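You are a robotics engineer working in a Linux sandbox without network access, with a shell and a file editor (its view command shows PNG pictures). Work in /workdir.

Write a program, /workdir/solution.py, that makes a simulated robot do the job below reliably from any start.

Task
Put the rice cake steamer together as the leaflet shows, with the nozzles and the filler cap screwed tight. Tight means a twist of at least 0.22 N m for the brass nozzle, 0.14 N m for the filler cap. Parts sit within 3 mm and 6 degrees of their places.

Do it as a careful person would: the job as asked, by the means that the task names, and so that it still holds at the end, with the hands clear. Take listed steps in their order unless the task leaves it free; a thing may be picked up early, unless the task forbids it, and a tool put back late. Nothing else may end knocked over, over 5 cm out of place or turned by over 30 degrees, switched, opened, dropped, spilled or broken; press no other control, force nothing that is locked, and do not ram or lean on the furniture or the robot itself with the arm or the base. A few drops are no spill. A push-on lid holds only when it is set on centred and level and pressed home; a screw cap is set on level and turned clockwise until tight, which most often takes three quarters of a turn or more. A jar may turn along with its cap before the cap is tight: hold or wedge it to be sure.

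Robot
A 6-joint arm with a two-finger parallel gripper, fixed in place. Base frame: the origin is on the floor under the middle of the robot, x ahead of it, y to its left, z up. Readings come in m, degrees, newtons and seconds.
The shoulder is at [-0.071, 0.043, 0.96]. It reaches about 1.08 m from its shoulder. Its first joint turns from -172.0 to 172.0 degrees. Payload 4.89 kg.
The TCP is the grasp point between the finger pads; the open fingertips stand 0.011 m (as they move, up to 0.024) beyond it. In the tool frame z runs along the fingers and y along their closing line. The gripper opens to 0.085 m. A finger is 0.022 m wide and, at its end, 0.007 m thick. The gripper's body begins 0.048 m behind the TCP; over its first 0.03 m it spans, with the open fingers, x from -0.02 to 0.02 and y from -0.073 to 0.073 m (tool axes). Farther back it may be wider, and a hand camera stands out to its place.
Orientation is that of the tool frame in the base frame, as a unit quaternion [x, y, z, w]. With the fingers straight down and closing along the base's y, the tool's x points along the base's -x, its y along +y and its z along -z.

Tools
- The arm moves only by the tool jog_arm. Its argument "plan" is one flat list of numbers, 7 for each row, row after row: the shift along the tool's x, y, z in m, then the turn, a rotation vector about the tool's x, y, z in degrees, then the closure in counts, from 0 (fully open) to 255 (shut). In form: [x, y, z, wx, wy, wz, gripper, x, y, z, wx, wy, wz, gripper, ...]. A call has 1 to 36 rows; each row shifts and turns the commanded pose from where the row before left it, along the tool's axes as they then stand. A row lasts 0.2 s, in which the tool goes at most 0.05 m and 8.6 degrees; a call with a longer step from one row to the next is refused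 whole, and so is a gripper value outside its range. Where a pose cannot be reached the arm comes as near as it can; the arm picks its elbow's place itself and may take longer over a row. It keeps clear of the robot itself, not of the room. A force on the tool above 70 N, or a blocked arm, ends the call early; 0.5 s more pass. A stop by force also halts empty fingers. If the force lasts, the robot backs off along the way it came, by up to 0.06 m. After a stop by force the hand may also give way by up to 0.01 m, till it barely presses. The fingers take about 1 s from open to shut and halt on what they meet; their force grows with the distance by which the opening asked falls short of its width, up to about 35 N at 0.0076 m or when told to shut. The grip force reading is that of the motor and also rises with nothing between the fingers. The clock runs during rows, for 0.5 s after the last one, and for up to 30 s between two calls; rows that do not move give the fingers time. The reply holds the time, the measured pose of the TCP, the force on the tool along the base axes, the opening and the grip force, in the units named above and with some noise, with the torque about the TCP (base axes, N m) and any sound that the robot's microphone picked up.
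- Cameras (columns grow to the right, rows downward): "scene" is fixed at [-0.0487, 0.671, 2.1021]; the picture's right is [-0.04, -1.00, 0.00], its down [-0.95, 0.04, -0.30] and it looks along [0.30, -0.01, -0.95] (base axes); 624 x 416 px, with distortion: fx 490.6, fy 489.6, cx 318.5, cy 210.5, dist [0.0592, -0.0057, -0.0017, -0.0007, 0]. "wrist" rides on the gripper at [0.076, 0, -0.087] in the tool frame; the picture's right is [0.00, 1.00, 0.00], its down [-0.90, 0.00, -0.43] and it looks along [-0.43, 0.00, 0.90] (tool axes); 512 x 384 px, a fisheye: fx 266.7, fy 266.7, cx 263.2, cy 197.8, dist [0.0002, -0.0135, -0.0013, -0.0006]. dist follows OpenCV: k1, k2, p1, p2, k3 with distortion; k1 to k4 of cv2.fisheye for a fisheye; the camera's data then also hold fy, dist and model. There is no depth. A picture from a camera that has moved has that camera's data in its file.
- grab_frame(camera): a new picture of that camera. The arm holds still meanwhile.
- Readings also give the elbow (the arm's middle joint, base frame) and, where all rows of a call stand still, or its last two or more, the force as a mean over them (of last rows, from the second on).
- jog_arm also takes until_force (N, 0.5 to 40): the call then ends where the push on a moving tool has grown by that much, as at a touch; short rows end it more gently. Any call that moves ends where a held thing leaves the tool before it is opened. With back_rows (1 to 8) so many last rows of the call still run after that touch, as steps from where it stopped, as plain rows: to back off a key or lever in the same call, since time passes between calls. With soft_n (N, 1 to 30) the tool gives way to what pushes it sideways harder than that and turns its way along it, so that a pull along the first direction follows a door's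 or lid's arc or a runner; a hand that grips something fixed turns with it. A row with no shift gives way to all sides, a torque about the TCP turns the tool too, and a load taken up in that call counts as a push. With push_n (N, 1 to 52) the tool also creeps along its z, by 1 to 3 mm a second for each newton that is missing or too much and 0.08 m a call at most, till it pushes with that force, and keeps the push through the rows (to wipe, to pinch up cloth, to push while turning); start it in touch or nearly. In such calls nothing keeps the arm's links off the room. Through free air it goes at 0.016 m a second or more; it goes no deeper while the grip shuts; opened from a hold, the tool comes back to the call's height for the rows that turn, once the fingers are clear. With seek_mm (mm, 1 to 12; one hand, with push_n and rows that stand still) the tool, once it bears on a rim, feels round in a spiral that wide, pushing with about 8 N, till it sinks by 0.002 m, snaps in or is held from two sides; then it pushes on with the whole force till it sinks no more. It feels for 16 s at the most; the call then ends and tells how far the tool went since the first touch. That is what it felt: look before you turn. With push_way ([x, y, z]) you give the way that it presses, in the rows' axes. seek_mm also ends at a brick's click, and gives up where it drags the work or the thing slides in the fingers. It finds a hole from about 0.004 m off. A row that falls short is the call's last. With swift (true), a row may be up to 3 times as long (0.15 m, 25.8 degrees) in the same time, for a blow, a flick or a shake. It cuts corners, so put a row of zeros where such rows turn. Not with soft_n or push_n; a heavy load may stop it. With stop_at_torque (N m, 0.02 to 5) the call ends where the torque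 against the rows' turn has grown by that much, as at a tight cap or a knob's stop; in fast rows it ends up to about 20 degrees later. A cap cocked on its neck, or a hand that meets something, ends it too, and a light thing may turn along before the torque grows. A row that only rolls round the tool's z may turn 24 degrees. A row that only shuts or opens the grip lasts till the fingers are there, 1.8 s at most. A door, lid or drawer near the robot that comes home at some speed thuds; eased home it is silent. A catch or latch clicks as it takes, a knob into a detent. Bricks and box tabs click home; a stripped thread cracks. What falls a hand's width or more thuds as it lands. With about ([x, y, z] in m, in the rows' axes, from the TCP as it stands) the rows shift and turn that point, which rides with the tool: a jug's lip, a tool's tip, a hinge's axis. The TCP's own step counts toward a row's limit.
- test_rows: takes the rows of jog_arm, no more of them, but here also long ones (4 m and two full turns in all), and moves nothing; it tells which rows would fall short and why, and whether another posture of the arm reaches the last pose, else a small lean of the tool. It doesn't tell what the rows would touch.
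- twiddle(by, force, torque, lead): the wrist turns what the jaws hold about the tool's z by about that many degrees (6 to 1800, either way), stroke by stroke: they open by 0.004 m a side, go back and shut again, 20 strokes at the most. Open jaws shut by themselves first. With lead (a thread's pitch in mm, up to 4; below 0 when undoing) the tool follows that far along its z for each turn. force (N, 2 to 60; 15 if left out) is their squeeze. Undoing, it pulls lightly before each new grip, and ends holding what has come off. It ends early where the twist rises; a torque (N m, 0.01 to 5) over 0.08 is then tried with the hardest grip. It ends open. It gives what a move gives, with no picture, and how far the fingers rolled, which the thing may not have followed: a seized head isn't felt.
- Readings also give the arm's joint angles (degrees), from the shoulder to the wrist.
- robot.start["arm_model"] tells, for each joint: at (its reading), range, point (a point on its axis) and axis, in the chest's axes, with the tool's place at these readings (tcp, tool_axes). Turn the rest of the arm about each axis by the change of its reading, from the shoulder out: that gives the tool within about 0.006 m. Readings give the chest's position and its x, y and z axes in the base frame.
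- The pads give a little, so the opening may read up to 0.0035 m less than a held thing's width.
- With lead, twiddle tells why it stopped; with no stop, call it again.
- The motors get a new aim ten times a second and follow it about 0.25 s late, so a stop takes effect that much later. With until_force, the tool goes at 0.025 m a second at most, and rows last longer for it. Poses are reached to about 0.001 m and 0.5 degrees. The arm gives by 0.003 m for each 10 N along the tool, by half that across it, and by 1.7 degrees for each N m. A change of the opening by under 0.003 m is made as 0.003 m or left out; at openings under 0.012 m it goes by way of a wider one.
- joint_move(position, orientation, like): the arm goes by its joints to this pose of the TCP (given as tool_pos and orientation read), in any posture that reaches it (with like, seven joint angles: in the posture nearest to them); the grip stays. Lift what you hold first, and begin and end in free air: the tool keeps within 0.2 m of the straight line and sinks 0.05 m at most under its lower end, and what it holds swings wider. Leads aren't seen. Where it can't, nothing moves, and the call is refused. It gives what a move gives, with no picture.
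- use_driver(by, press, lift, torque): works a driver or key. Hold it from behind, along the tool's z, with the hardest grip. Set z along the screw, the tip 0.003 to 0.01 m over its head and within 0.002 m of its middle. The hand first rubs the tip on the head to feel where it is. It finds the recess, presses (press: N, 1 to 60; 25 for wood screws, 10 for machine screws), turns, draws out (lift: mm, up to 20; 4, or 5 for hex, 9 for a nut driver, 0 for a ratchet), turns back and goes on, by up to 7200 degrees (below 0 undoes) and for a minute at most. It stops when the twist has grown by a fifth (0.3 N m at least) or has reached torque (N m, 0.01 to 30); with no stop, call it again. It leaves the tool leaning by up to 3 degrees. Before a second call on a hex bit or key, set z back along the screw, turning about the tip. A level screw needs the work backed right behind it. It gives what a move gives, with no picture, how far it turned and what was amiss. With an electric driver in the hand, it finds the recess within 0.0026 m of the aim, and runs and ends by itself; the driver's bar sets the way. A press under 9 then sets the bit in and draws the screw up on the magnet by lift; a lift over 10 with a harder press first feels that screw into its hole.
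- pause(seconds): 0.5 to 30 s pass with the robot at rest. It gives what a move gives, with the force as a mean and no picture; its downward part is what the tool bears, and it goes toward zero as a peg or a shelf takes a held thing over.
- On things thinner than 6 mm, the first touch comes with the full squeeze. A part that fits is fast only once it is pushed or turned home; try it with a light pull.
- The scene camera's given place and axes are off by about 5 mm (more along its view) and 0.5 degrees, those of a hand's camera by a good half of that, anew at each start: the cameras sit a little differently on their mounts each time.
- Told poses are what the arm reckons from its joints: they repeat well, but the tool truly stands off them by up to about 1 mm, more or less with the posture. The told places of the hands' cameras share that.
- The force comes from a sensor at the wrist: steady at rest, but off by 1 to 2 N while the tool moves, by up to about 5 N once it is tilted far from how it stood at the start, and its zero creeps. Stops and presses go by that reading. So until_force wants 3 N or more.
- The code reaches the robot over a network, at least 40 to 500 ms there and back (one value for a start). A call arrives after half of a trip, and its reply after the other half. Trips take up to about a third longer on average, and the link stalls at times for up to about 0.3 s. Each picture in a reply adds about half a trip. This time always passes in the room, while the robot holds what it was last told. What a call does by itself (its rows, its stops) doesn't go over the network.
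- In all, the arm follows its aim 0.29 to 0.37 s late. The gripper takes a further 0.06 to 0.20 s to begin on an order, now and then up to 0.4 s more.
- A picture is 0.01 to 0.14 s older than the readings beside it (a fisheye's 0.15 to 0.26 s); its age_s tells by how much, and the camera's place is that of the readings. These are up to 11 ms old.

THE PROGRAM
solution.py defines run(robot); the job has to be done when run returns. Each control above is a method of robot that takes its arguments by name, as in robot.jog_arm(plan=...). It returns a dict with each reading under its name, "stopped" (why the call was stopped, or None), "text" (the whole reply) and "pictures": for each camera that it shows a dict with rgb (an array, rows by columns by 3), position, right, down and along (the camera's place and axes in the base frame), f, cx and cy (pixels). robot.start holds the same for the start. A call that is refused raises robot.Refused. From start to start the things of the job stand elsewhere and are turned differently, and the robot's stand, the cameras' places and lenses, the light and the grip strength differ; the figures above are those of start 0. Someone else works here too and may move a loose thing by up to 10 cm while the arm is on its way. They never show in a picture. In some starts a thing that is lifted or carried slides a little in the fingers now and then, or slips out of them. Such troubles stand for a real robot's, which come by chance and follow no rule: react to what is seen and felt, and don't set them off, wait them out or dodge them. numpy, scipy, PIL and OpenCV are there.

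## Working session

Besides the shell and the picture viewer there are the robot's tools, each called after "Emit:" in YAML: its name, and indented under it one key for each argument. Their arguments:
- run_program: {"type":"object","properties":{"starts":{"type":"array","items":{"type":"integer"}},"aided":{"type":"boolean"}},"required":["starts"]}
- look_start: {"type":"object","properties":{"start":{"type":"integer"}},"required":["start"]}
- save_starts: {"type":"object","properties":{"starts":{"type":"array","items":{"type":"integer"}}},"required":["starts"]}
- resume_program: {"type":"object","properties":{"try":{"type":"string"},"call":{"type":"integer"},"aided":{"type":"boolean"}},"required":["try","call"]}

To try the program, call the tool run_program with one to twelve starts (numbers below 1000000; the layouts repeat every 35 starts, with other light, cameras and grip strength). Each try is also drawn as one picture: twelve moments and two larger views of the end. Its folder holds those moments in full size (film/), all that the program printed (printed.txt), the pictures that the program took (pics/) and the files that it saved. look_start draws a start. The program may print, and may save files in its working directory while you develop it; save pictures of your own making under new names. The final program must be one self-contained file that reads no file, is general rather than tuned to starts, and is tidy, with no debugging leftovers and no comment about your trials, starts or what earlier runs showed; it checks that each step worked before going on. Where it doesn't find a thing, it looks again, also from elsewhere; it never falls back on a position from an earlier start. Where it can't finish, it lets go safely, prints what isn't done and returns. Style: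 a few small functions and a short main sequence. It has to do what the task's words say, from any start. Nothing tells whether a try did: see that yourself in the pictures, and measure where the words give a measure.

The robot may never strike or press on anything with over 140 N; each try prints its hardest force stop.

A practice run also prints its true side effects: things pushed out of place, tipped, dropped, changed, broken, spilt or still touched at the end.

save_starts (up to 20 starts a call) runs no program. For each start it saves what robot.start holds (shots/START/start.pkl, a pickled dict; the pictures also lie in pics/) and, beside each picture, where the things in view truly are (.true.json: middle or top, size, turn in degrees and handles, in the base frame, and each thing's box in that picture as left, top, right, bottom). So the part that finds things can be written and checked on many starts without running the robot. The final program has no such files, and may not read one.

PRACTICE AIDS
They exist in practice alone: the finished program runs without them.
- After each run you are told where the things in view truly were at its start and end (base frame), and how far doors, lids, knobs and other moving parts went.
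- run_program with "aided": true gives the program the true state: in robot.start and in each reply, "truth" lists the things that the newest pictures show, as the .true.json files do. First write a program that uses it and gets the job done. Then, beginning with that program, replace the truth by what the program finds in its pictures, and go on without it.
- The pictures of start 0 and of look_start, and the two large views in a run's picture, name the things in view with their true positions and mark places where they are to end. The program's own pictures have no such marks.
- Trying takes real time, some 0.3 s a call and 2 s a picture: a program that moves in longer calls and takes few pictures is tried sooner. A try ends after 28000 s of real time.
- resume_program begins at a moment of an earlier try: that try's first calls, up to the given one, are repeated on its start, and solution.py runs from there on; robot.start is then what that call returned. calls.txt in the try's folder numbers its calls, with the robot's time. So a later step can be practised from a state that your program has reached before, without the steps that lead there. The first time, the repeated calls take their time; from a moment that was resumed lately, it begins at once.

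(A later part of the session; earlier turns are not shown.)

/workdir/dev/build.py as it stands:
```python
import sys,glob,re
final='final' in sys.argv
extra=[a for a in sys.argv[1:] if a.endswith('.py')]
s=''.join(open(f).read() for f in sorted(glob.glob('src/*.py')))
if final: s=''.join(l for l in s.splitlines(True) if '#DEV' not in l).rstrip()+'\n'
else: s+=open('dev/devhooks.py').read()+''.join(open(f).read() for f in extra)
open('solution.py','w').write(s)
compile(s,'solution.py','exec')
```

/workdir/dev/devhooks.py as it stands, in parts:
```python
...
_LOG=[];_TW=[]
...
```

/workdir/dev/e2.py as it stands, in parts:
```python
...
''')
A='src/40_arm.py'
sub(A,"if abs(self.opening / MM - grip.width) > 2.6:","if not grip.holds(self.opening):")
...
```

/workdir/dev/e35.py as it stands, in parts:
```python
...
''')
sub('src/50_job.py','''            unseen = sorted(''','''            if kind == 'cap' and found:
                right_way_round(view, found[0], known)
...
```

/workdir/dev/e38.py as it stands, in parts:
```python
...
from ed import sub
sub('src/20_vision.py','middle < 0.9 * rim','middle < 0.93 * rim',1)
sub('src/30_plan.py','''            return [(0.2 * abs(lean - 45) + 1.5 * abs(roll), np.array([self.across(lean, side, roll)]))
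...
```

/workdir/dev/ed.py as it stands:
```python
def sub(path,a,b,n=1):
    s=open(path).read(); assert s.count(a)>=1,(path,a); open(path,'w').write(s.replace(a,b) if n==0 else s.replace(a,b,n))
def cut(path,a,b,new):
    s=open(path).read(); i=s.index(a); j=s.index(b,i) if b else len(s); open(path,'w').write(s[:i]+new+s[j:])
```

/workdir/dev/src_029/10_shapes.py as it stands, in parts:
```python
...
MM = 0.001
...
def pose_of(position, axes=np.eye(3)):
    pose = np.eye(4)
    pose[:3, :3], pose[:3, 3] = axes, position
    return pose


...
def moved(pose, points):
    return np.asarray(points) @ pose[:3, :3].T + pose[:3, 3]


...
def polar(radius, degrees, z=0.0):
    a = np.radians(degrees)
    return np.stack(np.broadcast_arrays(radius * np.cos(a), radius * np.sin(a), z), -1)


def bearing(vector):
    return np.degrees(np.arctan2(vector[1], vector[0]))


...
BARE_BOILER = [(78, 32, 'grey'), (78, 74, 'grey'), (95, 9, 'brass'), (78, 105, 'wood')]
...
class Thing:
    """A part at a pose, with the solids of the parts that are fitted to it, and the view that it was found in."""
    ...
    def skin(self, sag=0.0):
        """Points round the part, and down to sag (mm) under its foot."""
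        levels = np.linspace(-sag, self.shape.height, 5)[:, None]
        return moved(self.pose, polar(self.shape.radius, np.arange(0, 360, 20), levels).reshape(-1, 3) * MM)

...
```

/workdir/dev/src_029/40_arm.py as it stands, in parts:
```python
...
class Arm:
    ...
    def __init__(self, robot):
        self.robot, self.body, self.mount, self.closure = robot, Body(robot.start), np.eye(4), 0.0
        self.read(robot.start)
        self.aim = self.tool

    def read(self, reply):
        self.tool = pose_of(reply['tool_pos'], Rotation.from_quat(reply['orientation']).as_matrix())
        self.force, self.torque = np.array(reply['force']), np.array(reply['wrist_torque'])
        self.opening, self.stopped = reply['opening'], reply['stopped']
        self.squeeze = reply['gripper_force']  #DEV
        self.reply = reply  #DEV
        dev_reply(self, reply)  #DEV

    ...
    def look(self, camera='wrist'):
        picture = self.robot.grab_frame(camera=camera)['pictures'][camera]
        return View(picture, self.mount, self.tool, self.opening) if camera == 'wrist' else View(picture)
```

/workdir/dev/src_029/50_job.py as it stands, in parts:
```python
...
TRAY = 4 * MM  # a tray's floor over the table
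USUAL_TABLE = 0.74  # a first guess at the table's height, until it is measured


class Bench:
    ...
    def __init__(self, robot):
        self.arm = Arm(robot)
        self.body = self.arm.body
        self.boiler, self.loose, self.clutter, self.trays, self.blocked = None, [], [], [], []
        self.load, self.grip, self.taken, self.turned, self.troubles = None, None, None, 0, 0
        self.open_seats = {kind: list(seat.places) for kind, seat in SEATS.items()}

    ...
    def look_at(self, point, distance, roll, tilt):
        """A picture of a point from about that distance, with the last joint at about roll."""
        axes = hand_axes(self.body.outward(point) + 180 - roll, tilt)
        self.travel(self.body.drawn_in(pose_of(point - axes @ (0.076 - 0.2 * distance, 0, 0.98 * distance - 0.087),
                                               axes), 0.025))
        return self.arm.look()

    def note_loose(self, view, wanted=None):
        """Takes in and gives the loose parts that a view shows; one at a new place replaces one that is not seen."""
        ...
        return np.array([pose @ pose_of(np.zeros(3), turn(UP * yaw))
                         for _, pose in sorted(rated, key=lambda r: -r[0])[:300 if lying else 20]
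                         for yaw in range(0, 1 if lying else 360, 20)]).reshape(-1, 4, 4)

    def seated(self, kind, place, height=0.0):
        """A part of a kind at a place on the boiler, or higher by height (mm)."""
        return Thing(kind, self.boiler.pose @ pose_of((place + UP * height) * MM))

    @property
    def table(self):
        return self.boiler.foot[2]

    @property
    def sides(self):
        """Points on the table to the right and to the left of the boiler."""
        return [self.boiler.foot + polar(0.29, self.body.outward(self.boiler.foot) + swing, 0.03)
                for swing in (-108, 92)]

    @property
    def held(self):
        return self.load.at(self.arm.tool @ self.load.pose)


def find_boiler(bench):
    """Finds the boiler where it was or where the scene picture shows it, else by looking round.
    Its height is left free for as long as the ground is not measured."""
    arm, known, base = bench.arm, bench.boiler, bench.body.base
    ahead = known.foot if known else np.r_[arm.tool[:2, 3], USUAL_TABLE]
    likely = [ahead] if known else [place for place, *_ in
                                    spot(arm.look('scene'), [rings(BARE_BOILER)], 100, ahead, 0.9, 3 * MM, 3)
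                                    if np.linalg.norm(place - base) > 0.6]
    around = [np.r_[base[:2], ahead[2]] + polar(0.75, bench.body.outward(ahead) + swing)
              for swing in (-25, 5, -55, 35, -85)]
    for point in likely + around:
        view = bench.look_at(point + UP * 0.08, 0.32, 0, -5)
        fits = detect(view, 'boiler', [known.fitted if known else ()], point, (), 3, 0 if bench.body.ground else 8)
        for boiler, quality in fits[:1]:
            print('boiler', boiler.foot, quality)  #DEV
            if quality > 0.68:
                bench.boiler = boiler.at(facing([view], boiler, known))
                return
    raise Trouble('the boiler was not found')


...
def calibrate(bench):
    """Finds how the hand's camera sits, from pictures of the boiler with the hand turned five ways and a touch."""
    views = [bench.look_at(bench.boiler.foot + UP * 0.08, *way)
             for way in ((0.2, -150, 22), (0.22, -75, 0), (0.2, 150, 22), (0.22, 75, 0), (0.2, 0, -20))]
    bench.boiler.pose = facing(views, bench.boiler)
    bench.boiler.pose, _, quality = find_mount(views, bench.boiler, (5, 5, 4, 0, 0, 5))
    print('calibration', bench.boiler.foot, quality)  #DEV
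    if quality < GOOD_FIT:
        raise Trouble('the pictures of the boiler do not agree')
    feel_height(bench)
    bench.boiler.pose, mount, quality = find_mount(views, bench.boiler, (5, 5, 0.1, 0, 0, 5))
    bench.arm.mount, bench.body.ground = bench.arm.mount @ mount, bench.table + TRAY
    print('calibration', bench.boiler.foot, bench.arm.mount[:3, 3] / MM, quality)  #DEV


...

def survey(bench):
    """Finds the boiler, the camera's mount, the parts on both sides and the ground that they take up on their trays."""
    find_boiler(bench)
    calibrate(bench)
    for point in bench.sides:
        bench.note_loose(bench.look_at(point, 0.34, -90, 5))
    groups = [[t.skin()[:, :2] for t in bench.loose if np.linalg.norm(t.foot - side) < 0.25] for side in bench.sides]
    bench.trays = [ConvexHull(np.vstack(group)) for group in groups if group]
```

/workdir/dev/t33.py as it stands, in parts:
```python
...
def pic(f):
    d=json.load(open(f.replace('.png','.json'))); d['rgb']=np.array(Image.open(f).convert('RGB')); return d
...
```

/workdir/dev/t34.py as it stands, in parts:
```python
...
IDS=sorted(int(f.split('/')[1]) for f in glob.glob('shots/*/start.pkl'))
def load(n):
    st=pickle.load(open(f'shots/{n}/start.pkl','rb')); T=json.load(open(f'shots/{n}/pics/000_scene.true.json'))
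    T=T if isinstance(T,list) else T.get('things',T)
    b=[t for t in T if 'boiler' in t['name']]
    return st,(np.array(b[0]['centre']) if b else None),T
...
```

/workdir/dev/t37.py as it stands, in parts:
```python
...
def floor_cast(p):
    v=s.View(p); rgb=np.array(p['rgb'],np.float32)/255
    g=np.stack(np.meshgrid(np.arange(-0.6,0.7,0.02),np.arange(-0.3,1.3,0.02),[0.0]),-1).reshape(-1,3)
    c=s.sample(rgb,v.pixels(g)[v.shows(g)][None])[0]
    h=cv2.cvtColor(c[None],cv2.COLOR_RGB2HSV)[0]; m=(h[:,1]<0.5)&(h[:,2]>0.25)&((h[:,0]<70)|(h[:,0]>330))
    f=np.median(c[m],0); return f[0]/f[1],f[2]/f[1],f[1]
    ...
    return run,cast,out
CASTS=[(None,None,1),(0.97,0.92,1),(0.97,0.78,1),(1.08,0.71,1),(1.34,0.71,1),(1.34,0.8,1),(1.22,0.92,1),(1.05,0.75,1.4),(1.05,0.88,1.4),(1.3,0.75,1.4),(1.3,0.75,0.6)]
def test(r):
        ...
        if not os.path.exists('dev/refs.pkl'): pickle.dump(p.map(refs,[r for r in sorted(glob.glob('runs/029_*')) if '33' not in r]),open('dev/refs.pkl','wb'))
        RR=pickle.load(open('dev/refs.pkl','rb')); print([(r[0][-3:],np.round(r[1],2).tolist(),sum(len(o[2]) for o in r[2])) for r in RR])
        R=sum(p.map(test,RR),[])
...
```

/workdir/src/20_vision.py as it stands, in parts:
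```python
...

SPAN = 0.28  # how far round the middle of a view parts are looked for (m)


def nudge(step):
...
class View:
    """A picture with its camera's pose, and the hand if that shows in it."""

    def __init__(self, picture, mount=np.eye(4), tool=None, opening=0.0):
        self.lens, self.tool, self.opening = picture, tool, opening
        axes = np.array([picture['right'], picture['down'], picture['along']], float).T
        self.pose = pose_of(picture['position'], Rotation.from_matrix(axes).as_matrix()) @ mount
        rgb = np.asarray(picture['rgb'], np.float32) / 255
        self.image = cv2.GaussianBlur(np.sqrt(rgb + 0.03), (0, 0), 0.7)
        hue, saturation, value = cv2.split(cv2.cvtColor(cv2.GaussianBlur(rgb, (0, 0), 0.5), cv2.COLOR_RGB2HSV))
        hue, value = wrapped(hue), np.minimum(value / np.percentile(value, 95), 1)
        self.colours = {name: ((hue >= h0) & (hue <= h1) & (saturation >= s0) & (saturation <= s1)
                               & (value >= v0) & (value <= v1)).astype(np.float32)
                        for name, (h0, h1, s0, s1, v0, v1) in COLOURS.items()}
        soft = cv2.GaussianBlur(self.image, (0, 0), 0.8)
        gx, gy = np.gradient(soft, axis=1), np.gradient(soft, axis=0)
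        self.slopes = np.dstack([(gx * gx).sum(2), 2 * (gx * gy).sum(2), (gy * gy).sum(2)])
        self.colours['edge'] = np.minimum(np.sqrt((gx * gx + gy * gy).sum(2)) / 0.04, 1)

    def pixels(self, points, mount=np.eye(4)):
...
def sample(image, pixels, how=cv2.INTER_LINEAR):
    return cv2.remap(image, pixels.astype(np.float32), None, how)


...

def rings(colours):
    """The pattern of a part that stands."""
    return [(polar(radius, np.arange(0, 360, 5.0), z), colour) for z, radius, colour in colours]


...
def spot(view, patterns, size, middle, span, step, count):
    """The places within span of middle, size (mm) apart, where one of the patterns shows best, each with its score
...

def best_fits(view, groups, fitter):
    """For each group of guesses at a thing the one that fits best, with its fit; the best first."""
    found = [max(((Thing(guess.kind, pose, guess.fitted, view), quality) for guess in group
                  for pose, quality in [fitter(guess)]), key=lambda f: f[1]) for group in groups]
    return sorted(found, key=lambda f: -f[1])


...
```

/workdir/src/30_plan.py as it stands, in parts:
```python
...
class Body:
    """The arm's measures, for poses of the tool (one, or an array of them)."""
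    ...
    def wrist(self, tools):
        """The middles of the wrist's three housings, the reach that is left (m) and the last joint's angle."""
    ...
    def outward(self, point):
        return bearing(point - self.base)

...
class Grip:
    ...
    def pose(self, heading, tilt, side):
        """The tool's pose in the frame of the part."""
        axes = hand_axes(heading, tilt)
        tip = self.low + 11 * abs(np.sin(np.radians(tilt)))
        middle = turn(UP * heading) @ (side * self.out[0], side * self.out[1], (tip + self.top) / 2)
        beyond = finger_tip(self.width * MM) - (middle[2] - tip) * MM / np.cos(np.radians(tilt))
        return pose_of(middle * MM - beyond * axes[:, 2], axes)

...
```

```bash
cd /workdir; cat > dev/e39.py <<'EOF'
import sys; sys.path.insert(0,'dev')
from ed import sub
V='src/20_vision.py'
sub(V,'''    """A picture with its camera's pose, and the hand if that shows in it."""

    def __init__(self, picture, mount=np.eye(4), tool=None, opening=0.0):''','''    """A picture with its camera's pose and colour cast, and the hand if that shows in it."""

    def __init__(self, picture, mount=np.eye(4), tint=1.0, tool=None, opening=0.0):''',1)
sub(V,'''        hue, saturation, value = cv2.split(cv2.cvtColor(cv2.GaussianBlur(rgb, (0, 0), 0.5), cv2.COLOR_RGB2HSV))
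''','''        balanced = cv2.GaussianBlur(np.minimum(rgb / tint, 1), (0, 0), 0.5)
        hue, saturation, value = cv2.split(cv2.cvtColor(balanced, cv2.COLOR_RGB2HSV))
''',1)
sub(V,'''def rings(colours):''','''def tint_of(views, boiler):
    """The camera's colour cast, from the bare boiler's grey top."""
    top = moved(boiler.pose, polar(np.array([[32], [70]]), np.arange(0, 360, 10), 78) * MM)
    colour = np.median([sample(view.image, view.pixels(top)) for view in views], (0, 1, 2)) ** 2
    return colour / colour[1]


def rings(colours):''',1)
sub(V,'''def best_fits(view, groups, fitter):''','''def likely_places(scene):
    """Where on the table the scene picture seems to show the bare boiler, and last the middle of that picture."""
    eye, along = scene.pose[:3, 3], scene.pose[:3, 2]
    middle = eye + along * (USUAL_TABLE - eye[2]) / along[2]
    return [place for place, *_ in spot(scene, [rings(BARE_BOILER)], 100, middle, SPAN, 3 * MM, 2)] + [middle]


def best_fits(view, groups, fitter):''',1)
sub(V,'''SPAN = 0.28  # how far round the middle of a view parts are looked for (m)
''','''SPAN = 0.28  # how far round the middle of a view parts are looked for (m)
USUAL_TABLE = 0.74  # a first guess at the table's height, until it is measured
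''',1)
J='src/50_job.py'
sub(J,'''USUAL_TABLE = 0.74  # a first guess at the table's height, until it is measured
''','',1)
sub(J,'''    arm, known, base = bench.arm, bench.boiler, bench.body.base
    ahead = known.foot if known else np.r_[arm.tool[:2, 3], USUAL_TABLE]
    likely = [ahead] if known else [place for place, *_ in
                                    spot(arm.look('scene'), [rings(BARE_BOILER)], 100, ahead, 0.9, 3 * MM, 3)
                                    if np.linalg.norm(place - base) > 0.6]
    around = [np.r_[base[:2], ahead[2]] + polar(0.75, bench.body.outward(ahead) + swing)
              for swing in (-25, 5, -55, 35, -85)]
    for point in likely + around:
''','''    known = bench.boiler
    likely = [known.foot] if known else likely_places(bench.arm.look('scene'))
    swings = bench.body.outward(likely[-1]) + np.array((0, 90, -90, 180))
    for point in [*likely, *(likely[-1] + polar(0.15 + 0.03 * bench.troubles, swings))]:
''',1)
sub(J,'''"""Finds how the hand's camera sits, from pictures of the boiler with the hand turned five ways and a touch."""''',
 '''"""Finds the hand camera's mount and tint, from pictures of the boiler with the hand turned five ways and a touch."""''',1)
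sub(J,'''    bench.arm.mount, bench.body.ground = bench.arm.mount @ mount, bench.table + TRAY
''','''    bench.arm.mount, bench.arm.tint = bench.arm.mount @ mount, tint_of(views, bench.boiler)
    bench.body.ground = bench.table + TRAY
''',1)
sub(J,'''bench.arm.mount[:3, 3] / MM, quality)  #DEV''','''bench.arm.mount[:3, 3] / MM, quality, bench.arm.tint)  #DEV''',1)
A='src/40_arm.py'
sub(A,'''        self.robot, self.body, self.mount, self.closure = robot, Body(robot.start), np.eye(4), 0.0
''','''        self.robot, self.body, self.closure = robot, Body(robot.start), 0.0
        self.mount, self.tint = np.eye(4), 1.0
''',1)
sub(A,'''View(picture, self.mount, self.tool, self.opening)''','''View(picture, self.mount, self.tint, self.tool, self.opening)''',1)
EOF
python3 dev/e39.py; python3 dev/build.py; awk 'length>120 && !/#DEV/ {print FILENAME": "FNR": "length}' src/*.py
cat > dev/t39.py <<'EOF'
import sys; sys.path.insert(0,'dev')
from t34 import *
rank=[]
for n in IDS:
    st,b,T=load(n); body=s.Body(st); L=s.likely_places(s.View(st['pictures']['scene'])); d=[np.hypot(*(p-b)[:2]) for p in L]
    rad=[np.hypot(*(p-body.base)[:2]) for p in L]
    rank.append(rad)
    if d[0]>0.03: print(n,np.round(d,2),np.round(rad,2))
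print(np.min(rank,0),np.max(rank,0))
EOF
python3 dev/t39.py
```

```text
src/50_job.py: 156: 121
15 [0.2  0.1  0.19] [0.69 0.68 0.59]
1433 [0.24 0.11 0.03] [0.67 0.58 0.57]
1434 [0.22 0.01 0.18] [0.7  0.78 0.61]
1468 [0.24 0.14 0.05] [0.68 0.58 0.59]
1469 [0.21 0.01 0.14] [0.71 0.79 0.65]
1538 [0.21 0.11 0.01] [0.66 0.57 0.57]
1608 [0.22 0.1  0.08] [0.67 0.6  0.64]
1643 [0.23 0.1  0.04] [0.68 0.59 0.56]
2118 [0.24 0.01 0.16] [0.7  0.7  0.56]
2122 [0.1  0.21 0.1 ] [0.84 0.94 0.73]
2123 [0.2  0.01 0.2 ] [0.83 0.84 0.64]
2133 [0.25 0.01 0.04] [0.69 0.55 0.57]
2172 [0.23 0.08 0.1 ] [0.87 0.83 0.67]
2177 [0.1  0.01 0.22] [0.88 0.88 0.67]
[0.533 0.512 0.558] [0.911 1.146 0.856]
```

```bash
cd /workdir; cat > dev/e40.py <<'EOF'
import sys; sys.path.insert(0,'dev')
from ed import sub
J='src/50_job.py'
sub(J,'np.array((0, 90, -90, 180))','np.array((0, 90, -90))',1)
sub(J,'''"""Finds the hand camera's mount and tint, from pictures of the boiler with the hand turned five ways and a touch."""''',
 '''"""Finds the hand camera's mount and tint, from five pictures of the boiler and a touch."""''',1)
EOF
python3 dev/e40.py; python3 dev/build.py
python3 - <<'EOF'
t=open('/workdir/dev/t37.py').read()
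t=t.replace("            v=s.View(p)\n            for kind in {","""            fb=sorted(glob.glob(run+'/pics/*wrist.png'))[2]; q=pic(fb)
            if a: q['rgb']=np.clip(q['rgb']*np.array([a/cast[0],1,b/cast[1]])*g,0,255).astype(np.uint8)
            v=s.View(p,np.eye(4),s.tint_of([s.View(q)],s.Thing('boiler',s.pose_of(out[0][2][0][2]))))
            for kind in {""").replace("print([(r[0][-3:]","0 and print([(r[0][-3:]").replace("(1.3,0.75,0.6)]","(1.3,0.75,0.6),(1.42,0.68,1),(1.42,0.68,1.4)]")
open('/workdir/dev/t40.py','w').write(t)
EOF
python3 dev/t40.py
```

```text
(None, None, 1)      boi 0.35/0.54     dis 0.85/0.99     noz 0.39/0.72     cap 0.91/0.95     tub 0.82/0.92     sle 0.21/0.98     sti 0.83/0.86    
(0.97, 0.92, 1)      boi 0.35/0.53     dis 0.88/0.99     noz 0.36/0.71     cap 0.91/0.95     tub 0.82/0.92     sle 0.21/0.98     sti 0.83/0.85    
(0.97, 0.78, 1)      boi 0.36/0.53     dis 0.87/0.99     noz 0.37/0.72     cap 0.91/0.95     tub 0.82/0.92     sle 0.21/0.98     sti 0.83/0.86    
(1.08, 0.71, 1)      boi 0.36/0.54     dis 0.85/0.99     noz 0.39/0.73     cap 0.91/0.95     tub 0.82/0.92     sle 0.21/0.98     sti 0.83/0.86    
(1.34, 0.71, 1)      boi 0.36/0.55     dis 0.85/0.99     noz 0.40/0.75     cap 0.91/0.95     tub 0.48/0.92     sle 0.21/0.98     sti 0.83/0.87    
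(1.34, 0.8, 1)       boi 0.36/0.55     dis 0.85/0.99     noz 0.40/0.74     cap 0.91/0.95     tub 0.48/0.92     sle 0.21/0.98     sti 0.83/0.87    
(1.22, 0.92, 1)      boi 0.35/0.53     dis 0.87/0.99     noz 0.38/0.72     cap 0.91/0.95     tub 0.73/0.92     sle 0.21/0.98     sti 0.83/0.86    
(1.05, 0.75, 1.4)    boi 0.37/0.57     dis 0.85/0.99     noz 0.39/0.71     cap 0.89/0.95     tub 0.64/0.91     sle 0.21/0.98     sti 0.68/0.85    
(1.05, 0.88, 1.4)    boi 0.37/0.55     dis 0.87/0.99     noz 0.37/0.70     cap 0.89/0.95     tub 0.62/0.91     sle 0.21/0.99     sti 0.68/0.85    
(1.3, 0.75, 1.4)     boi 0.17/0.35     dis 0.85/0.99     noz 0.36/0.69     cap 0.86/0.95     tub 0.00/0.69(2!) sle 0.21/0.98     sti 0.68/0.86    
(1.3, 0.75, 0.6)     boi 0.36/0.56     dis 0.85/0.99     noz 0.41/0.76     cap 0.91/0.95     tub 0.82/0.92     sle 0.21/0.98     sti 0.84/0.87    
(1.42, 0.68, 1)      boi 0.36/0.52     dis 0.81/0.99     noz 0.41/0.75     cap 0.91/0.95     tub 0.39/0.92     sle 0.21/0.98     sti 0.84/0.87    
(1.42, 0.68, 1.4)    boi 0.13/0.28     dis 0.85/0.99     noz 0.32/0.69     cap 0.83/0.95     tub 0.00/0.52(5!) sle 0.21/0.98     sti 0.56/0.85    
```

```bash
cd /workdir; sed -i 's|return colour / colour\[1\]|return colour / colour.max()|' src/20_vision.py; python3 dev/build.py; python3 dev/t40.py
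```

```text
(None, None, 1)      boi 0.35/0.54     dis 0.85/0.99     noz 0.39/0.72     cap 0.91/0.95     tub 0.82/0.92     sle 0.21/0.98     sti 0.83/0.86    
(0.97, 0.92, 1)      boi 0.35/0.53     dis 0.88/0.99     noz 0.36/0.71     cap 0.91/0.95     tub 0.82/0.92     sle 0.21/0.98     sti 0.83/0.85    
(0.97, 0.78, 1)      boi 0.36/0.53     dis 0.87/0.99     noz 0.37/0.72     cap 0.91/0.95     tub 0.82/0.92     sle 0.21/0.98     sti 0.83/0.86    
(1.08, 0.71, 1)      boi 0.36/0.54     dis 0.85/0.99     noz 0.39/0.73     cap 0.91/0.95     tub 0.82/0.92     sle 0.21/0.98     sti 0.83/0.86    
(1.34, 0.71, 1)      boi 0.36/0.55     dis 0.85/0.99     noz 0.40/0.75     cap 0.92/0.95     tub 0.82/0.92     sle 0.21/0.98     sti 0.83/0.87    
(1.34, 0.8, 1)       boi 0.36/0.55     dis 0.85/0.99     noz 0.40/0.74     cap 0.92/0.95     tub 0.82/0.92     sle 0.21/0.98     sti 0.83/0.87    
(1.22, 0.92, 1)      boi 0.35/0.53     dis 0.87/0.99     noz 0.38/0.72     cap 0.91/0.95     tub 0.82/0.92     sle 0.21/0.98     sti 0.83/0.86    
(1.05, 0.75, 1.4)    boi 0.37/0.57     dis 0.85/0.99     noz 0.39/0.71     cap 0.89/0.95     tub 0.64/0.91     sle 0.21/0.98     sti 0.68/0.85    
(1.05, 0.88, 1.4)    boi 0.38/0.55     dis 0.87/0.99     noz 0.37/0.69     cap 0.87/0.95     tub 0.48/0.90     sle 0.21/0.99     sti 0.64/0.84    
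(1.3, 0.75, 1.4)     boi 0.40/0.56     dis 0.85/0.99     noz 0.35/0.69     cap 0.86/0.95     tub 0.45/0.89     sle 0.21/0.98     sti 0.68/0.86    
(1.3, 0.75, 0.6)     boi 0.36/0.56     dis 0.85/0.99     noz 0.41/0.76     cap 0.91/0.95     tub 0.82/0.92     sle 0.21/0.98     sti 0.84/0.87    
(1.42, 0.68, 1)      boi 0.36/0.57     dis 0.81/0.99     noz 0.41/0.75     cap 0.91/0.95     tub 0.81/0.92     sle 0.21/0.98     sti 0.84/0.87    
(1.42, 0.68, 1.4)    boi 0.40/0.58     dis 0.85/0.99     noz 0.29/0.68     cap 0.83/0.95     tub 0.35/0.87     sle 0.21/0.98     sti 0.56/0.85    
```

```bash
cd /workdir; cat > dev/x12.py <<'EOF'
def dev_order(bench): return True
def dev_end(bench):
    b=bench.boiler; print(' '*2400); print('calls',bench.arm.robot.n,'boiler',b.foot,round(bearing(b.pose[:3,0])),'loose',len(bench.loose),'tint',bench.arm.tint,'trays',[len(t.points)//90 for t in bench.trays],*_LOG[:4])
EOF
python3 dev/build.py dev/x12.py
```

```text
(no output)
```

Emit:
run_program:
  starts: [1468,1538,1643,2122,2172,2102,1434,15]
  aided: true

```text
start 1468: the program ran to its end; ended at 57 s after 24 calls; force stops 0; side effects: none; picture: runs/034_start1468/film.png
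truly, at the start (base frame, m): steamer boiler middle [0.349, 0.475, 0.788], turned -45.0 degrees; drip dish middle [0.243, 0.817, 0.752], turned -16.0 degrees; bamboo tube middle [0.575, 0.436, 0.799], turned -45.0 degrees; rattan sleeve middle [0.513, 0.375, 0.764], turned -45.0 degrees; bamboo tube middle [0.631, 0.409, 0.799], turned -26.0 degrees; rattan sleeve middle [0.554, 0.31, 0.764], turned -53.0 degrees; bamboo tube middle [0.66, 0.332, 0.799], turned -175.0 degrees; rattan sleeve middle [0.615, 0.273, 0.764], turned -45.0 degrees; push stick middle [0.721, 0.41, 0.813], turned -45.0 degrees; brass nozzle middle [0.104, 0.766, 0.76], turned -41.0 degrees; brass nozzle middle [0.157, 0.72, 0.76], turned -41.0 degrees; brass nozzle middle [0.209, 0.673, 0.76], turned -41.0 degrees; filler cap middle [0.651, 0.481, 0.755], turned -45.0 degrees; bamboo tube tray middle [0.622, 0.382, 0.752], turned -45.0 degrees
truly, at the end (base frame, m): steamer boiler middle [0.349, 0.475, 0.788], turned -46.0 degrees; drip dish middle [0.243, 0.817, 0.752], turned -16.0 degrees; bamboo tube middle [0.575, 0.436, 0.799], turned -45.0 degrees; rattan sleeve middle [0.513, 0.375, 0.764], turned -45.0 degrees; bamboo tube middle [0.631, 0.409, 0.799], turned -26.0 degrees; rattan sleeve middle [0.554, 0.31, 0.764], turned -53.0 degrees; bamboo tube middle [0.66, 0.332, 0.799], turned -175.0 degrees; rattan sleeve middle [0.615, 0.273, 0.764], turned -45.0 degrees; push stick middle [0.721, 0.41, 0.813], turned -45.0 degrees; brass nozzle middle [0.104, 0.766, 0.76], turned -41.0 degrees; brass nozzle middle [0.157, 0.72, 0.76], turned -41.0 degrees; brass nozzle middle [0.209, 0.673, 0.76], turned -41.0 degrees; filler cap middle [0.651, 0.481, 0.755], turned -45.0 degrees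; drip dish tray middle [0.216, 0.787, 0.747], turned -41.0 degrees
                                                                                                                                                                                                                                                                                                                                                                                                                                                                                                                                                                                                                                                                                                                                                                                                                                                                                                                                                                                                                                                                                                                                                                                                                                                                                                                                                                                                                                                                                                                                                                                                                                                                                                                                                                                                                                                                                                                                                                                                                                                                                                                                                                                                                                                                                                                                                                                                                            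                                                            
calls 24 boiler [0.3474 0.4732 0.7399] -45 loose 11 tint [1.     0.9756 0.9017] trays [7, 3] survey saw 11

start 1538: the program ran to its end; ended at 62 s after 24 calls; force stops 0; side effects: none; picture: runs/034_start1538/film.png
truly, at the start (base frame, m): steamer boiler middle [0.349, 0.475, 0.788], turned -45.0 degrees; drip dish middle [0.242, 0.817, 0.752], turned -16.0 degrees; bamboo tube middle [0.575, 0.437, 0.799], turned -45.0 degrees; rattan sleeve middle [0.513, 0.375, 0.764], turned -45.0 degrees; bamboo tube middle [0.631, 0.41, 0.799], turned -26.0 degrees; rattan sleeve middle [0.554, 0.31, 0.764], turned -53.0 degrees; bamboo tube middle [0.66, 0.333, 0.799], turned -175.0 degrees; rattan sleeve middle [0.615, 0.273, 0.764], turned -45.0 degrees; push stick middle [0.721, 0.41, 0.813], turned -45.0 degrees; brass nozzle middle [0.104, 0.766, 0.76], turned -41.0 degrees; brass nozzle middle [0.156, 0.72, 0.76], turned -41.0 degrees; brass nozzle middle [0.209, 0.673, 0.76], turned -41.0 degrees; filler cap middle [0.65, 0.481, 0.755], turned -45.0 degrees; drip dish tray middle [0.216, 0.787, 0.747], turned -41.0 degrees
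truly, at the end (base frame, m): steamer boiler middle [0.349, 0.475, 0.788], turned -45.0 degrees; drip dish middle [0.242, 0.817, 0.752], turned -16.0 degrees; bamboo tube middle [0.575, 0.437, 0.799], turned -45.0 degrees; rattan sleeve middle [0.513, 0.375, 0.764], turned -45.0 degrees; bamboo tube middle [0.631, 0.41, 0.799], turned -26.0 degrees; rattan sleeve middle [0.554, 0.31, 0.764], turned -53.0 degrees; bamboo tube middle [0.66, 0.333, 0.799], turned -175.0 degrees; rattan sleeve middle [0.615, 0.273, 0.764], turned -45.0 degrees; push stick middle [0.721, 0.41, 0.813], turned -45.0 degrees; brass nozzle middle [0.104, 0.766, 0.76], turned -41.0 degrees; brass nozzle middle [0.156, 0.72, 0.76], turned -41.0 degrees; brass nozzle middle [0.209, 0.673, 0.76], turned -41.0 degrees; filler cap middle [0.65, 0.481, 0.755], turned -45.0 degrees; drip dish tray middle [0.216, 0.787, 0.747], turned -41.0 degrees
                                                                                                                                                                                                                                                                                                                                                                                                                                                                                                                                                                                                                                                                                                                                                                                                                                                                                                                                                                                                                                                                                                                                                                                                                                                                                                                                                                                                                                                                                                                           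                                                                                                                                                                                                                                                                                                                                                                                                                                                                                                                                                                                                                                                                                                                                                                                                                                                                                                                                                               
calls 24 boiler [0.3461 0.4736 0.7399] -45 loose 9 tint [1.     0.9739 0.9095] trays [5, 3] survey saw 9

start 1643: the program ran to its end; ended at 58 s after 24 calls; force stops 0; side effects: none; picture: runs/034_start1643/film.png
truly, at the start (base frame, m): steamer boiler middle [0.349, 0.475, 0.788], turned -45.0 degrees; drip dish middle [0.243, 0.817, 0.752], turned -16.0 degrees; bamboo tube middle [0.575, 0.436, 0.799], turned -45.0 degrees; rattan sleeve middle [0.513, 0.375, 0.764], turned -45.0 degrees; bamboo tube middle [0.631, 0.409, 0.799], turned -26.0 degrees; rattan sleeve middle [0.554, 0.31, 0.764], turned -53.0 degrees; bamboo tube middle [0.66, 0.332, 0.799], turned -175.0 degrees; rattan sleeve middle [0.615, 0.273, 0.764], turned -45.0 degrees; push stick middle [0.721, 0.41, 0.813], turned -45.0 degrees; brass nozzle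 middle [0.104, 0.766, 0.76], turned -41.0 degrees; brass nozzle middle [0.157, 0.72, 0.76], turned -41.0 degrees; brass nozzle middle [0.209, 0.673, 0.76], turned -41.0 degrees; filler cap middle [0.651, 0.481, 0.755], turned -45.0 degrees; bamboo tube tray middle [0.622, 0.382, 0.752], turned -45.0 degrees
truly, at the end (base frame, m): steamer boiler middle [0.349, 0.475, 0.788], turned -46.0 degrees; drip dish middle [0.243, 0.817, 0.752], turned -16.0 degrees; bamboo tube middle [0.575, 0.436, 0.799], turned -45.0 degrees; rattan sleeve middle [0.513, 0.375, 0.764], turned -45.0 degrees; bamboo tube middle [0.631, 0.409, 0.799], turned -26.0 degrees; rattan sleeve middle [0.554, 0.31, 0.764], turned -53.0 degrees; bamboo tube middle [0.66, 0.332, 0.799], turned -175.0 degrees; rattan sleeve middle [0.615, 0.273, 0.764], turned -45.0 degrees; push stick middle [0.721, 0.41, 0.813], turned -45.0 degrees; brass nozzle middle [0.104, 0.766, 0.76], turned -41.0 degrees; brass nozzle middle [0.157, 0.72, 0.76], turned -41.0 degrees; brass nozzle middle [0.209, 0.673, 0.76], turned -41.0 degrees; filler cap middle [0.651, 0.481, 0.755], turned -45.0 degrees; drip dish tray middle [0.216, 0.787, 0.747], turned -41.0 degrees
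                                                                                                                                                                                                                                                                                                                                                                                                                                                                                                                                                                                                                                                                                                                                                                                                                                                                                                                                                                                                                                                                                                                                                                                                                                                                                                                                                                                                                                                                                                                                                                                                                                                                                                                                                                                                                                                                                                                                                                                                                                                                                                                                                                                                                                                                                                                                                                                                                                                                                        
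calls 24 boiler [0.3471 0.473  0.7403] -45 loose 11 tint [1.     0.9641 0.96  ] trays [7, 3] survey saw 11

start 2122: the program ran to its end; ended at 68 s after 25 calls; force stops 0; side effects: none; picture: runs/034_start2122/film.png
truly, at the start (base frame, m): steamer boiler middle [0.518, 0.585, 0.788], turned -39.0 degrees; drip dish middle [0.336, 0.835, 0.752], turned -20.0 degrees; bamboo tube middle [0.646, 0.436, 0.799], turned -45.0 degrees; rattan sleeve middle [0.584, 0.375, 0.764], turned -45.0 degrees; bamboo tube middle [0.725, 0.391, 0.799], turned 133.0 degrees; rattan sleeve middle [0.635, 0.324, 0.764], turned -45.0 degrees; bamboo tube middle [0.747, 0.334, 0.799], turned 35.0 degrees; rattan sleeve middle [0.686, 0.273, 0.764], turned -45.0 degrees; push stick middle [0.792, 0.41, 0.813], turned -45.0 degrees; brass nozzle middle [0.194, 0.793, 0.76], turned -45.0 degrees; brass nozzle middle [0.243, 0.743, 0.76], turned -45.0 degrees; brass nozzle middle [0.292, 0.693, 0.76], turned -45.0 degrees; filler cap middle [0.721, 0.481, 0.755], turned -45.0 degrees; drip dish tray middle [0.307, 0.806, 0.747], turned -45.0 degrees
truly, at the end (base frame, m): steamer boiler middle [0.518, 0.585, 0.788], turned -39.0 degrees; drip dish middle [0.336, 0.835, 0.752], turned -20.0 degrees; bamboo tube middle [0.646, 0.436, 0.799], turned -45.0 degrees; rattan sleeve middle [0.584, 0.375, 0.764], turned -45.0 degrees; bamboo tube middle [0.725, 0.391, 0.799], turned 133.0 degrees; rattan sleeve middle [0.635, 0.324, 0.764], turned -45.0 degrees; bamboo tube middle [0.747, 0.334, 0.799], turned 35.0 degrees; rattan sleeve middle [0.686, 0.273, 0.764], turned -45.0 degrees; push stick middle [0.792, 0.41, 0.813], turned -45.0 degrees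; brass nozzle middle [0.194, 0.793, 0.76], turned -45.0 degrees; brass nozzle middle [0.243, 0.743, 0.76], turned -45.0 degrees; brass nozzle middle [0.292, 0.693, 0.76], turned -45.0 degrees; filler cap middle [0.721, 0.481, 0.755], turned -45.0 degrees; drip dish tray middle [0.307, 0.806, 0.747], turned -45.0 degrees
pu=15
                                                                                                                                                                                                                                                                                                                                                                                                                                                                                                                                                                                                                                                                                                                                                                                                                                                                                                                                                                                                                                                                                                                                                                                                                                                                                                                                                                                                                                                                                                                                                                                                                                                                                                                                                                                                                                                                                                                                                                                                                                                                                                                                                       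                                                                                                                                                                                                                                                                                                                                         
calls 25 boiler [0.5168 0.5841 0.7401] -39 loose 12 tint [1.     0.9775 0.95  ] trays [8, 4]

start 2172: the program ran to its end; ended at 61 s after 25 calls; force stops 0; side effects: none; picture: runs/034_start2172/film.png
truly, at the start (base frame, m): steamer boiler middle [0.565, 0.578, 0.788], turned 36.0 degrees; drip dish middle [0.344, 0.805, 0.752], turned -6.0 degrees; bamboo tube middle [0.695, 0.409, 0.799], turned -48.0 degrees; rattan sleeve middle [0.631, 0.35, 0.764], turned -48.0 degrees; bamboo tube middle [0.744, 0.355, 0.799], turned -8.0 degrees; rattan sleeve middle [0.659, 0.279, 0.764], turned 172.0 degrees; bamboo tube middle [0.805, 0.31, 0.799], turned -88.0 degrees; rattan sleeve middle [0.728, 0.244, 0.764], turned -48.0 degrees; push stick middle [0.84, 0.376, 0.813], turned -48.0 degrees; brass nozzle middle [0.217, 0.729, 0.76], turned -31.0 degrees; brass nozzle middle [0.258, 0.676, 0.76], turned 71.0 degrees; brass nozzle middle [0.337, 0.658, 0.76], turned -31.0 degrees; filler cap middle [0.773, 0.45, 0.755], turned -48.0 degrees; bamboo tube tray middle [0.74, 0.352, 0.752], turned -48.0 degrees
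truly, at the end (base frame, m): steamer boiler middle [0.565, 0.578, 0.788], turned 36.0 degrees; drip dish middle [0.344, 0.805, 0.752], turned -6.0 degrees; bamboo tube middle [0.695, 0.409, 0.799], turned -48.0 degrees; rattan sleeve middle [0.631, 0.35, 0.764], turned -48.0 degrees; bamboo tube middle [0.744, 0.355, 0.799], turned -8.0 degrees; rattan sleeve middle [0.659, 0.279, 0.764], turned 172.0 degrees; bamboo tube middle [0.805, 0.31, 0.799], turned -88.0 degrees; rattan sleeve middle [0.728, 0.244, 0.764], turned -48.0 degrees; push stick middle [0.84, 0.376, 0.813], turned -48.0 degrees; brass nozzle middle [0.217, 0.729, 0.76], turned -31.0 degrees; brass nozzle middle [0.258, 0.676, 0.76], turned 71.0 degrees; brass nozzle middle [0.337, 0.658, 0.76], turned -31.0 degrees; filler cap middle [0.773, 0.45, 0.755], turned -48.0 degrees; drip dish tray middle [0.323, 0.771, 0.747], turned -31.0 degrees
cpu=15
                                                                                                                                                                                                                                                                                                                                                                                                                                                                                                                                                                                                                                                                                                                                                                                                                                                                                                                                                                                                                                                                                                                                                                                                                                                                                                                                                                                                                                                                                                                       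                                                                                                                                                                                                                                                                                                                                                                                                                                                                                                                                                                                                                                                                                                                                                                                                                                                                                                                                                                         
calls 25 boiler [0.565  0.576  0.7399] 36 loose 12 tint [1.     0.9801 0.9694] trays [8, 4]

start 2102: the program ran to its end; ended at 67 s after 25 calls; force stops 0; side effects: none; picture: runs/034_start2102/film.png
truly, at the start (base frame, m): steamer boiler middle [0.565, 0.578, 0.788], turned 36.0 degrees; drip dish middle [0.344, 0.805, 0.752], turned -6.0 degrees; bamboo tube middle [0.695, 0.409, 0.799], turned -48.0 degrees; rattan sleeve middle [0.631, 0.35, 0.764], turned -48.0 degrees; bamboo tube middle [0.744, 0.355, 0.799], turned -8.0 degrees; rattan sleeve middle [0.659, 0.279, 0.764], turned 172.0 degrees; bamboo tube middle [0.805, 0.31, 0.799], turned -88.0 degrees; rattan sleeve middle [0.728, 0.244, 0.764], turned -48.0 degrees; push stick middle [0.84, 0.376, 0.813], turned -48.0 degrees; brass nozzle middle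 [0.217, 0.729, 0.76], turned -31.0 degrees; brass nozzle middle [0.258, 0.676, 0.76], turned 71.0 degrees; brass nozzle middle [0.337, 0.658, 0.76], turned -31.0 degrees; filler cap middle [0.773, 0.45, 0.755], turned -48.0 degrees; bamboo tube tray middle [0.74, 0.352, 0.752], turned -48.0 degrees
truly, at the end (base frame, m): steamer boiler middle [0.565, 0.578, 0.788], turned 36.0 degrees; drip dish middle [0.344, 0.805, 0.752], turned -6.0 degrees; bamboo tube middle [0.695, 0.409, 0.799], turned -48.0 degrees; rattan sleeve middle [0.631, 0.35, 0.764], turned -48.0 degrees; bamboo tube middle [0.744, 0.355, 0.799], turned -8.0 degrees; rattan sleeve middle [0.659, 0.279, 0.764], turned 172.0 degrees; bamboo tube middle [0.805, 0.31, 0.799], turned -88.0 degrees; rattan sleeve middle [0.728, 0.244, 0.764], turned -48.0 degrees; push stick middle [0.84, 0.376, 0.813], turned -48.0 degrees; brass nozzle middle [0.217, 0.729, 0.76], turned -31.0 degrees; brass nozzle middle [0.258, 0.676, 0.76], turned 71.0 degrees; brass nozzle middle [0.337, 0.658, 0.76], turned -31.0 degrees; filler cap middle [0.773, 0.45, 0.755], turned -48.0 degrees; drip dish tray middle [0.323, 0.771, 0.747], turned -31.0 degrees
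cpu=14
                                                                                                                                                                                                                                                                                                                                                                                                                                                                                                                                                                                                                                                                                                                                                                                                                                                                                                                                                                                                                                                                                                                                                                                                                                                                                                                                                                                                                                                                                                                                                                                                                                                                                                                                                                                                                                                                                                                                                                                                                                                                                                                                                                                                                                                                                                                                                                                                                                                                                         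       
calls 25 boiler [0.5671 0.5757 0.7403] 36 loose 12 tint [1.     0.8939 0.817 ] trays [8, 4]

start 1434: the program ran to its end; ended at 60 s after 24 calls; force stops 0; side effects: none; picture: runs/034_start1434/film.png
truly, at the start (base frame, m): steamer boiler middle [0.487, 0.663, 0.788], turned 72.0 degrees; drip dish middle [0.27, 0.862, 0.752], turned -14.0 degrees; bamboo tube middle [0.607, 0.462, 0.799], turned -53.0 degrees; rattan sleeve middle [0.537, 0.41, 0.764], turned -53.0 degrees; bamboo tube middle [0.661, 0.414, 0.799], turned 176.0 degrees; rattan sleeve middle [0.581, 0.352, 0.764], turned -53.0 degrees; bamboo tube middle [0.693, 0.347, 0.799], turned 27.0 degrees; rattan sleeve middle [0.624, 0.295, 0.764], turned -53.0 degrees; push stick middle [0.748, 0.416, 0.813], turned -53.0 degrees; brass nozzle middle [0.134, 0.805, 0.76], turned -39.0 degrees; brass nozzle middle [0.167, 0.746, 0.76], turned 164.0 degrees; brass nozzle middle [0.243, 0.717, 0.76], turned -39.0 degrees; filler cap middle [0.688, 0.496, 0.755], turned -53.0 degrees; bamboo tube tray middle [0.646, 0.402, 0.752], turned -53.0 degrees
truly, at the end (base frame, m): steamer boiler middle [0.487, 0.663, 0.788], turned 72.0 degrees; drip dish middle [0.27, 0.862, 0.752], turned -14.0 degrees; bamboo tube middle [0.607, 0.462, 0.799], turned -53.0 degrees; rattan sleeve middle [0.537, 0.41, 0.764], turned -53.0 degrees; bamboo tube middle [0.661, 0.414, 0.799], turned 176.0 degrees; rattan sleeve middle [0.581, 0.352, 0.764], turned -53.0 degrees; bamboo tube middle [0.693, 0.347, 0.799], turned 27.0 degrees; rattan sleeve middle [0.624, 0.295, 0.764], turned -53.0 degrees; push stick middle [0.748, 0.416, 0.813], turned -53.0 degrees; brass nozzle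 middle [0.134, 0.805, 0.76], turned -39.0 degrees; brass nozzle middle [0.167, 0.746, 0.76], turned 164.0 degrees; brass nozzle middle [0.243, 0.717, 0.76], turned -39.0 degrees; filler cap middle [0.688, 0.496, 0.755], turned -53.0 degrees; drip dish tray middle [0.245, 0.831, 0.747], turned -39.0 degrees
cpu=16
                                                                                                                                                                                                                                                                                                                                                                                                                                                                                                                                                                                                                                                                                                                                                                                                                                                                                                                                                                                                                                                                                                                                                                                                                                                                                                                                                                                                                                                                                                                                                                                                                                                                                                                                                                                                                                                                                                                                                                                                                                                                                                                                                                    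                                                                                                                                                                                                                                                                                                                            
calls 24 boiler [0.4887 0.662  0.7394] 72 loose 12 tint [0.983  1.     0.9939] trays [8, 4]

start 15: the program ran to its end; ended at 64 s after 25 calls; force stops 0; side effects: none; picture: runs/034_start15/film.png
truly, at the start (base frame, m): steamer boiler middle [0.426, 0.686, 0.788], turned -163.0 degrees; drip dish middle [0.243, 0.904, 0.752], turned -18.0 degrees; bamboo tube middle [0.55, 0.495, 0.799], turned -43.0 degrees; rattan sleeve middle [0.491, 0.431, 0.764], turned -43.0 degrees; bamboo tube middle [0.603, 0.445, 0.799], turned -3.0 degrees; rattan sleeve middle [0.548, 0.396, 0.764], turned 66.0 degrees; bamboo tube middle [0.655, 0.396, 0.799], turned 37.0 degrees; rattan sleeve middle [0.595, 0.333, 0.764], turned -43.0 degrees; push stick middle [0.697, 0.473, 0.813], turned -43.0 degrees; brass nozzle middle [0.103, 0.856, 0.76], turned -43.0 degrees; brass nozzle middle [0.155, 0.809, 0.76], turned -43.0 degrees; brass nozzle middle [0.206, 0.761, 0.76], turned -43.0 degrees; filler cap middle [0.624, 0.541, 0.755], turned -43.0 degrees
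truly, at the end (base frame, m): steamer boiler middle [0.426, 0.686, 0.788], turned -163.0 degrees; drip dish middle [0.243, 0.904, 0.752], turned -18.0 degrees; bamboo tube middle [0.55, 0.495, 0.799], turned -43.0 degrees; rattan sleeve middle [0.491, 0.431, 0.764], turned -43.0 degrees; bamboo tube middle [0.603, 0.445, 0.799], turned -3.0 degrees; rattan sleeve middle [0.548, 0.396, 0.764], turned 66.0 degrees; bamboo tube middle [0.655, 0.396, 0.799], turned 37.0 degrees; rattan sleeve middle [0.595, 0.333, 0.764], turned -43.0 degrees; push stick middle [0.697, 0.473, 0.813], turned -43.0 degrees; brass nozzle middle [0.103, 0.856, 0.76], turned -43.0 degrees; brass nozzle middle [0.155, 0.809, 0.76], turned -43.0 degrees; brass nozzle middle [0.206, 0.761, 0.76], turned -43.0 degrees; filler cap middle [0.624, 0.541, 0.755], turned -43.0 degrees; drip dish tray middle [0.216, 0.875, 0.747], turned -43.0 degrees
u=13
                                                                                                                                                                                                                                                                                                                                                                                                                                                                                                                                                                                                                                                                                                                                                                                                                                                                                                                                                                                                                                                                                                                                                                                                                                                                                                                                                                                                                                                                                                                    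                                                                                                                                                                                                                                                                                                                                                                                                                                                                                                                                                                                                                                                                                                                                                                                                                                                                                                                                                                            
calls 25 boiler [0.4251 0.6882 0.7397] -163 loose 12 tint [1.     0.9904 0.9664] trays [8, 4]
```

```bash
cd /workdir; cat > dev/t41.py <<'EOF'
import sys; sys.path.insert(0,'dev')
from t34 import *
R={}
for n in IDS:
    st,b,T=load(n); body=s.Body(st); P=[t for t in T if t['name'] in s.NAMES and 'boiler' not in t['name']]
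    if len(P)<12: continue
    row=[]
    for sw,kinds in ((-108,('tube','sleeve','stick','cap')),(92,('dish','nozzle'))):
        pt=b+s.polar(0.29,body.outward(b)+sw)
        G=[s.Thing(s.NAMES[t['name']],s.pose_of(t['centre'])) for t in P if s.NAMES[t['name']] in kinds]; K=np.vstack([t.skin()[:,:2] for t in G])
        row+=[np.linalg.norm((K.min(0)+K.max(0))/2-pt[:2]),max(np.hypot(*(t.foot-pt)[:2]) for t in G)]
    R[n%35]=np.round(row,2).tolist()
print(sorted(R.items()))
EOF
python3 dev/t41.py; grep -n "sides" src/*.py; grep loose runs/034_start1538/printed.txt | cut -c1-200
```

```text
[(0, [0.08, 0.16, 0.03, 0.09]), (1, [0.07, 0.16, 0.04, 0.1]), (2, [0.02, 0.13, 0.03, 0.13]), (3, [0.06, 0.16, 0.06, 0.12]), (4, [0.04, 0.15, 0.05, 0.1]), (5, [0.01, 0.13, 0.01, 0.1]), (6, [0.03, 0.13, 0.05, 0.1]), (7, [0.02, 0.14, 0.05, 0.15]), (8, [0.03, 0.12, 0.02, 0.1]), (9, [0.01, 0.11, 0.07, 0.12]), (10, [0.04, 0.15, 0.08, 0.13]), (11, [0.03, 0.12, 0.04, 0.14]), (12, [0.03, 0.15, 0.05, 0.11]), (13, [0.0, 0.12, 0.06, 0.11]), (14, [0.01, 0.11, 0.06, 0.12]), (15, [0.06, 0.15, 0.06, 0.12]), (16, [0.04, 0.13, 0.02, 0.12]), (17, [0.09, 0.2, 0.01, 0.11]), (18, [0.03, 0.15, 0.05, 0.1]), (19, [0.05, 0.15, 0.06, 0.1]), (20, [0.01, 0.12, 0.01, 0.11]), (21, [0.03, 0.14, 0.04, 0.09]), (22, [0.03, 0.14, 0.04, 0.1]), (23, [0.03, 0.14, 0.05, 0.11]), (24, [0.04, 0.14, 0.02, 0.11]), (25, [0.03, 0.13, 0.11, 0.16]), (26, [0.0, 0.12, 0.03, 0.09]), (27, [0.02, 0.12, 0.07, 0.13]), (28, [0.03, 0.13, 0.02, 0.1]), (29, [0.04, 0.13, 0.06, 0.11]), (30, [0.04, 0.14, 0.08, 0.13]), (31, [0.02, 0.14, 0.05, 0.12]), (32, [0.01, 0.13, 0.03, 0.09]), (33, [0.14, 0.25, 0.19, 0.25]), (34, [0.06, 0.15, 0.01, 0.1])]
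src/30_plan.py:136:        """The tilts, the least first, and the sides that it can be taken with."""
src/50_job.py:114:    def sides(self):
src/50_job.py:172:    """Looks for loose parts of a kind from several sides: where they were last seen, then beside the boiler."""
src/50_job.py:177:        for point in ([np.mean(group, 0)] if group else []) + bench.sides:
src/50_job.py:185:    """Finds the boiler, the camera's mount, the parts on both sides and the ground that they take up on their trays."""
src/50_job.py:188:    for point in bench.sides:
src/50_job.py:190:    groups = [[t.skin()[:, :2] for t in bench.loose if np.linalg.norm(t.foot - side) < 0.25] for side in bench.sides]
src/60_steps.py:208:    """Sees, if need be from other sides, that a part sits on its seat or on the start of its thread."""
   loose tu(660,334) tu(631,410) sl(614,273) sl(554,310) st(720,410)
   loose di(241,818) no(103,766) no(156,720) no(208,674) tu(660,334) tu(631,410) sl(614,273) sl(554,310) st(720,410)
calls 24 boiler [0.3461 0.4736 0.7399] -45 loose 9 tint [1.     0.9739 0.9095] trays [5, 3] survey saw 9
```

```bash
cd /workdir; cat > dev/e41.py <<'EOF'
import sys; sys.path.insert(0,'dev')
from ed import sub
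J='src/50_job.py'
sub(J,'''    @property
    def sides(self):
        """Points on the table to the right and to the left of the boiler."""
        return [self.boiler.foot + polar(0.29, self.body.outward(self.boiler.foot) + swing, 0.03)
                for swing in (-108, 92)]

''','',1)
sub(J,'''        self.boiler, self.loose, self.clutter, self.trays, self.blocked = None, [], [], [], []
''','''        self.boiler, self.loose, self.clutter, self.sides, self.trays, self.blocked = None, [], [], [], [], []
''',1)
t=open(J).read(); i=t.index('def survey(bench):')
open(J,'w').write(t[:i]+'''def survey_side(bench, swing):
    """Takes in the parts on one side of the boiler, with a new look if they stand off the middle of the view.
    Notes where that is, and the ground that they take up on their tray."""
    point = bench.boiler.foot + polar(0.29, bench.body.outward(bench.boiler.foot) + swing, 0.03)
    for _ in range(3):
        bench.note_loose(bench.look_at(point, 0.34, -90, 5))
        group = [t for t in bench.loose if np.linalg.norm(t.foot - point) < 0.25]
        middle = np.mean([t.foot for t in group] or [point], 0)[:2]
        if np.linalg.norm(middle - point[:2]) < 0.1:
            break
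        point[:2] = middle
    bench.sides.append(point)
    if group:
        bench.trays.append(ConvexHull(np.vstack([t.skin()[:, :2] for t in group])))


def survey(bench):
    """Finds the boiler, the camera's mount and the parts to the right and to the left."""
    find_boiler(bench)
    calibrate(bench)
    bench.sides, bench.trays = [], []
    for swing in (-108, 92):
        survey_side(bench, swing)
''')
EOF
python3 dev/e41.py; python3 dev/build.py; awk 'length>120 && !/#DEV/ {print FILENAME": "FNR": "length}' src/*.py
```

```text
(no output)
```

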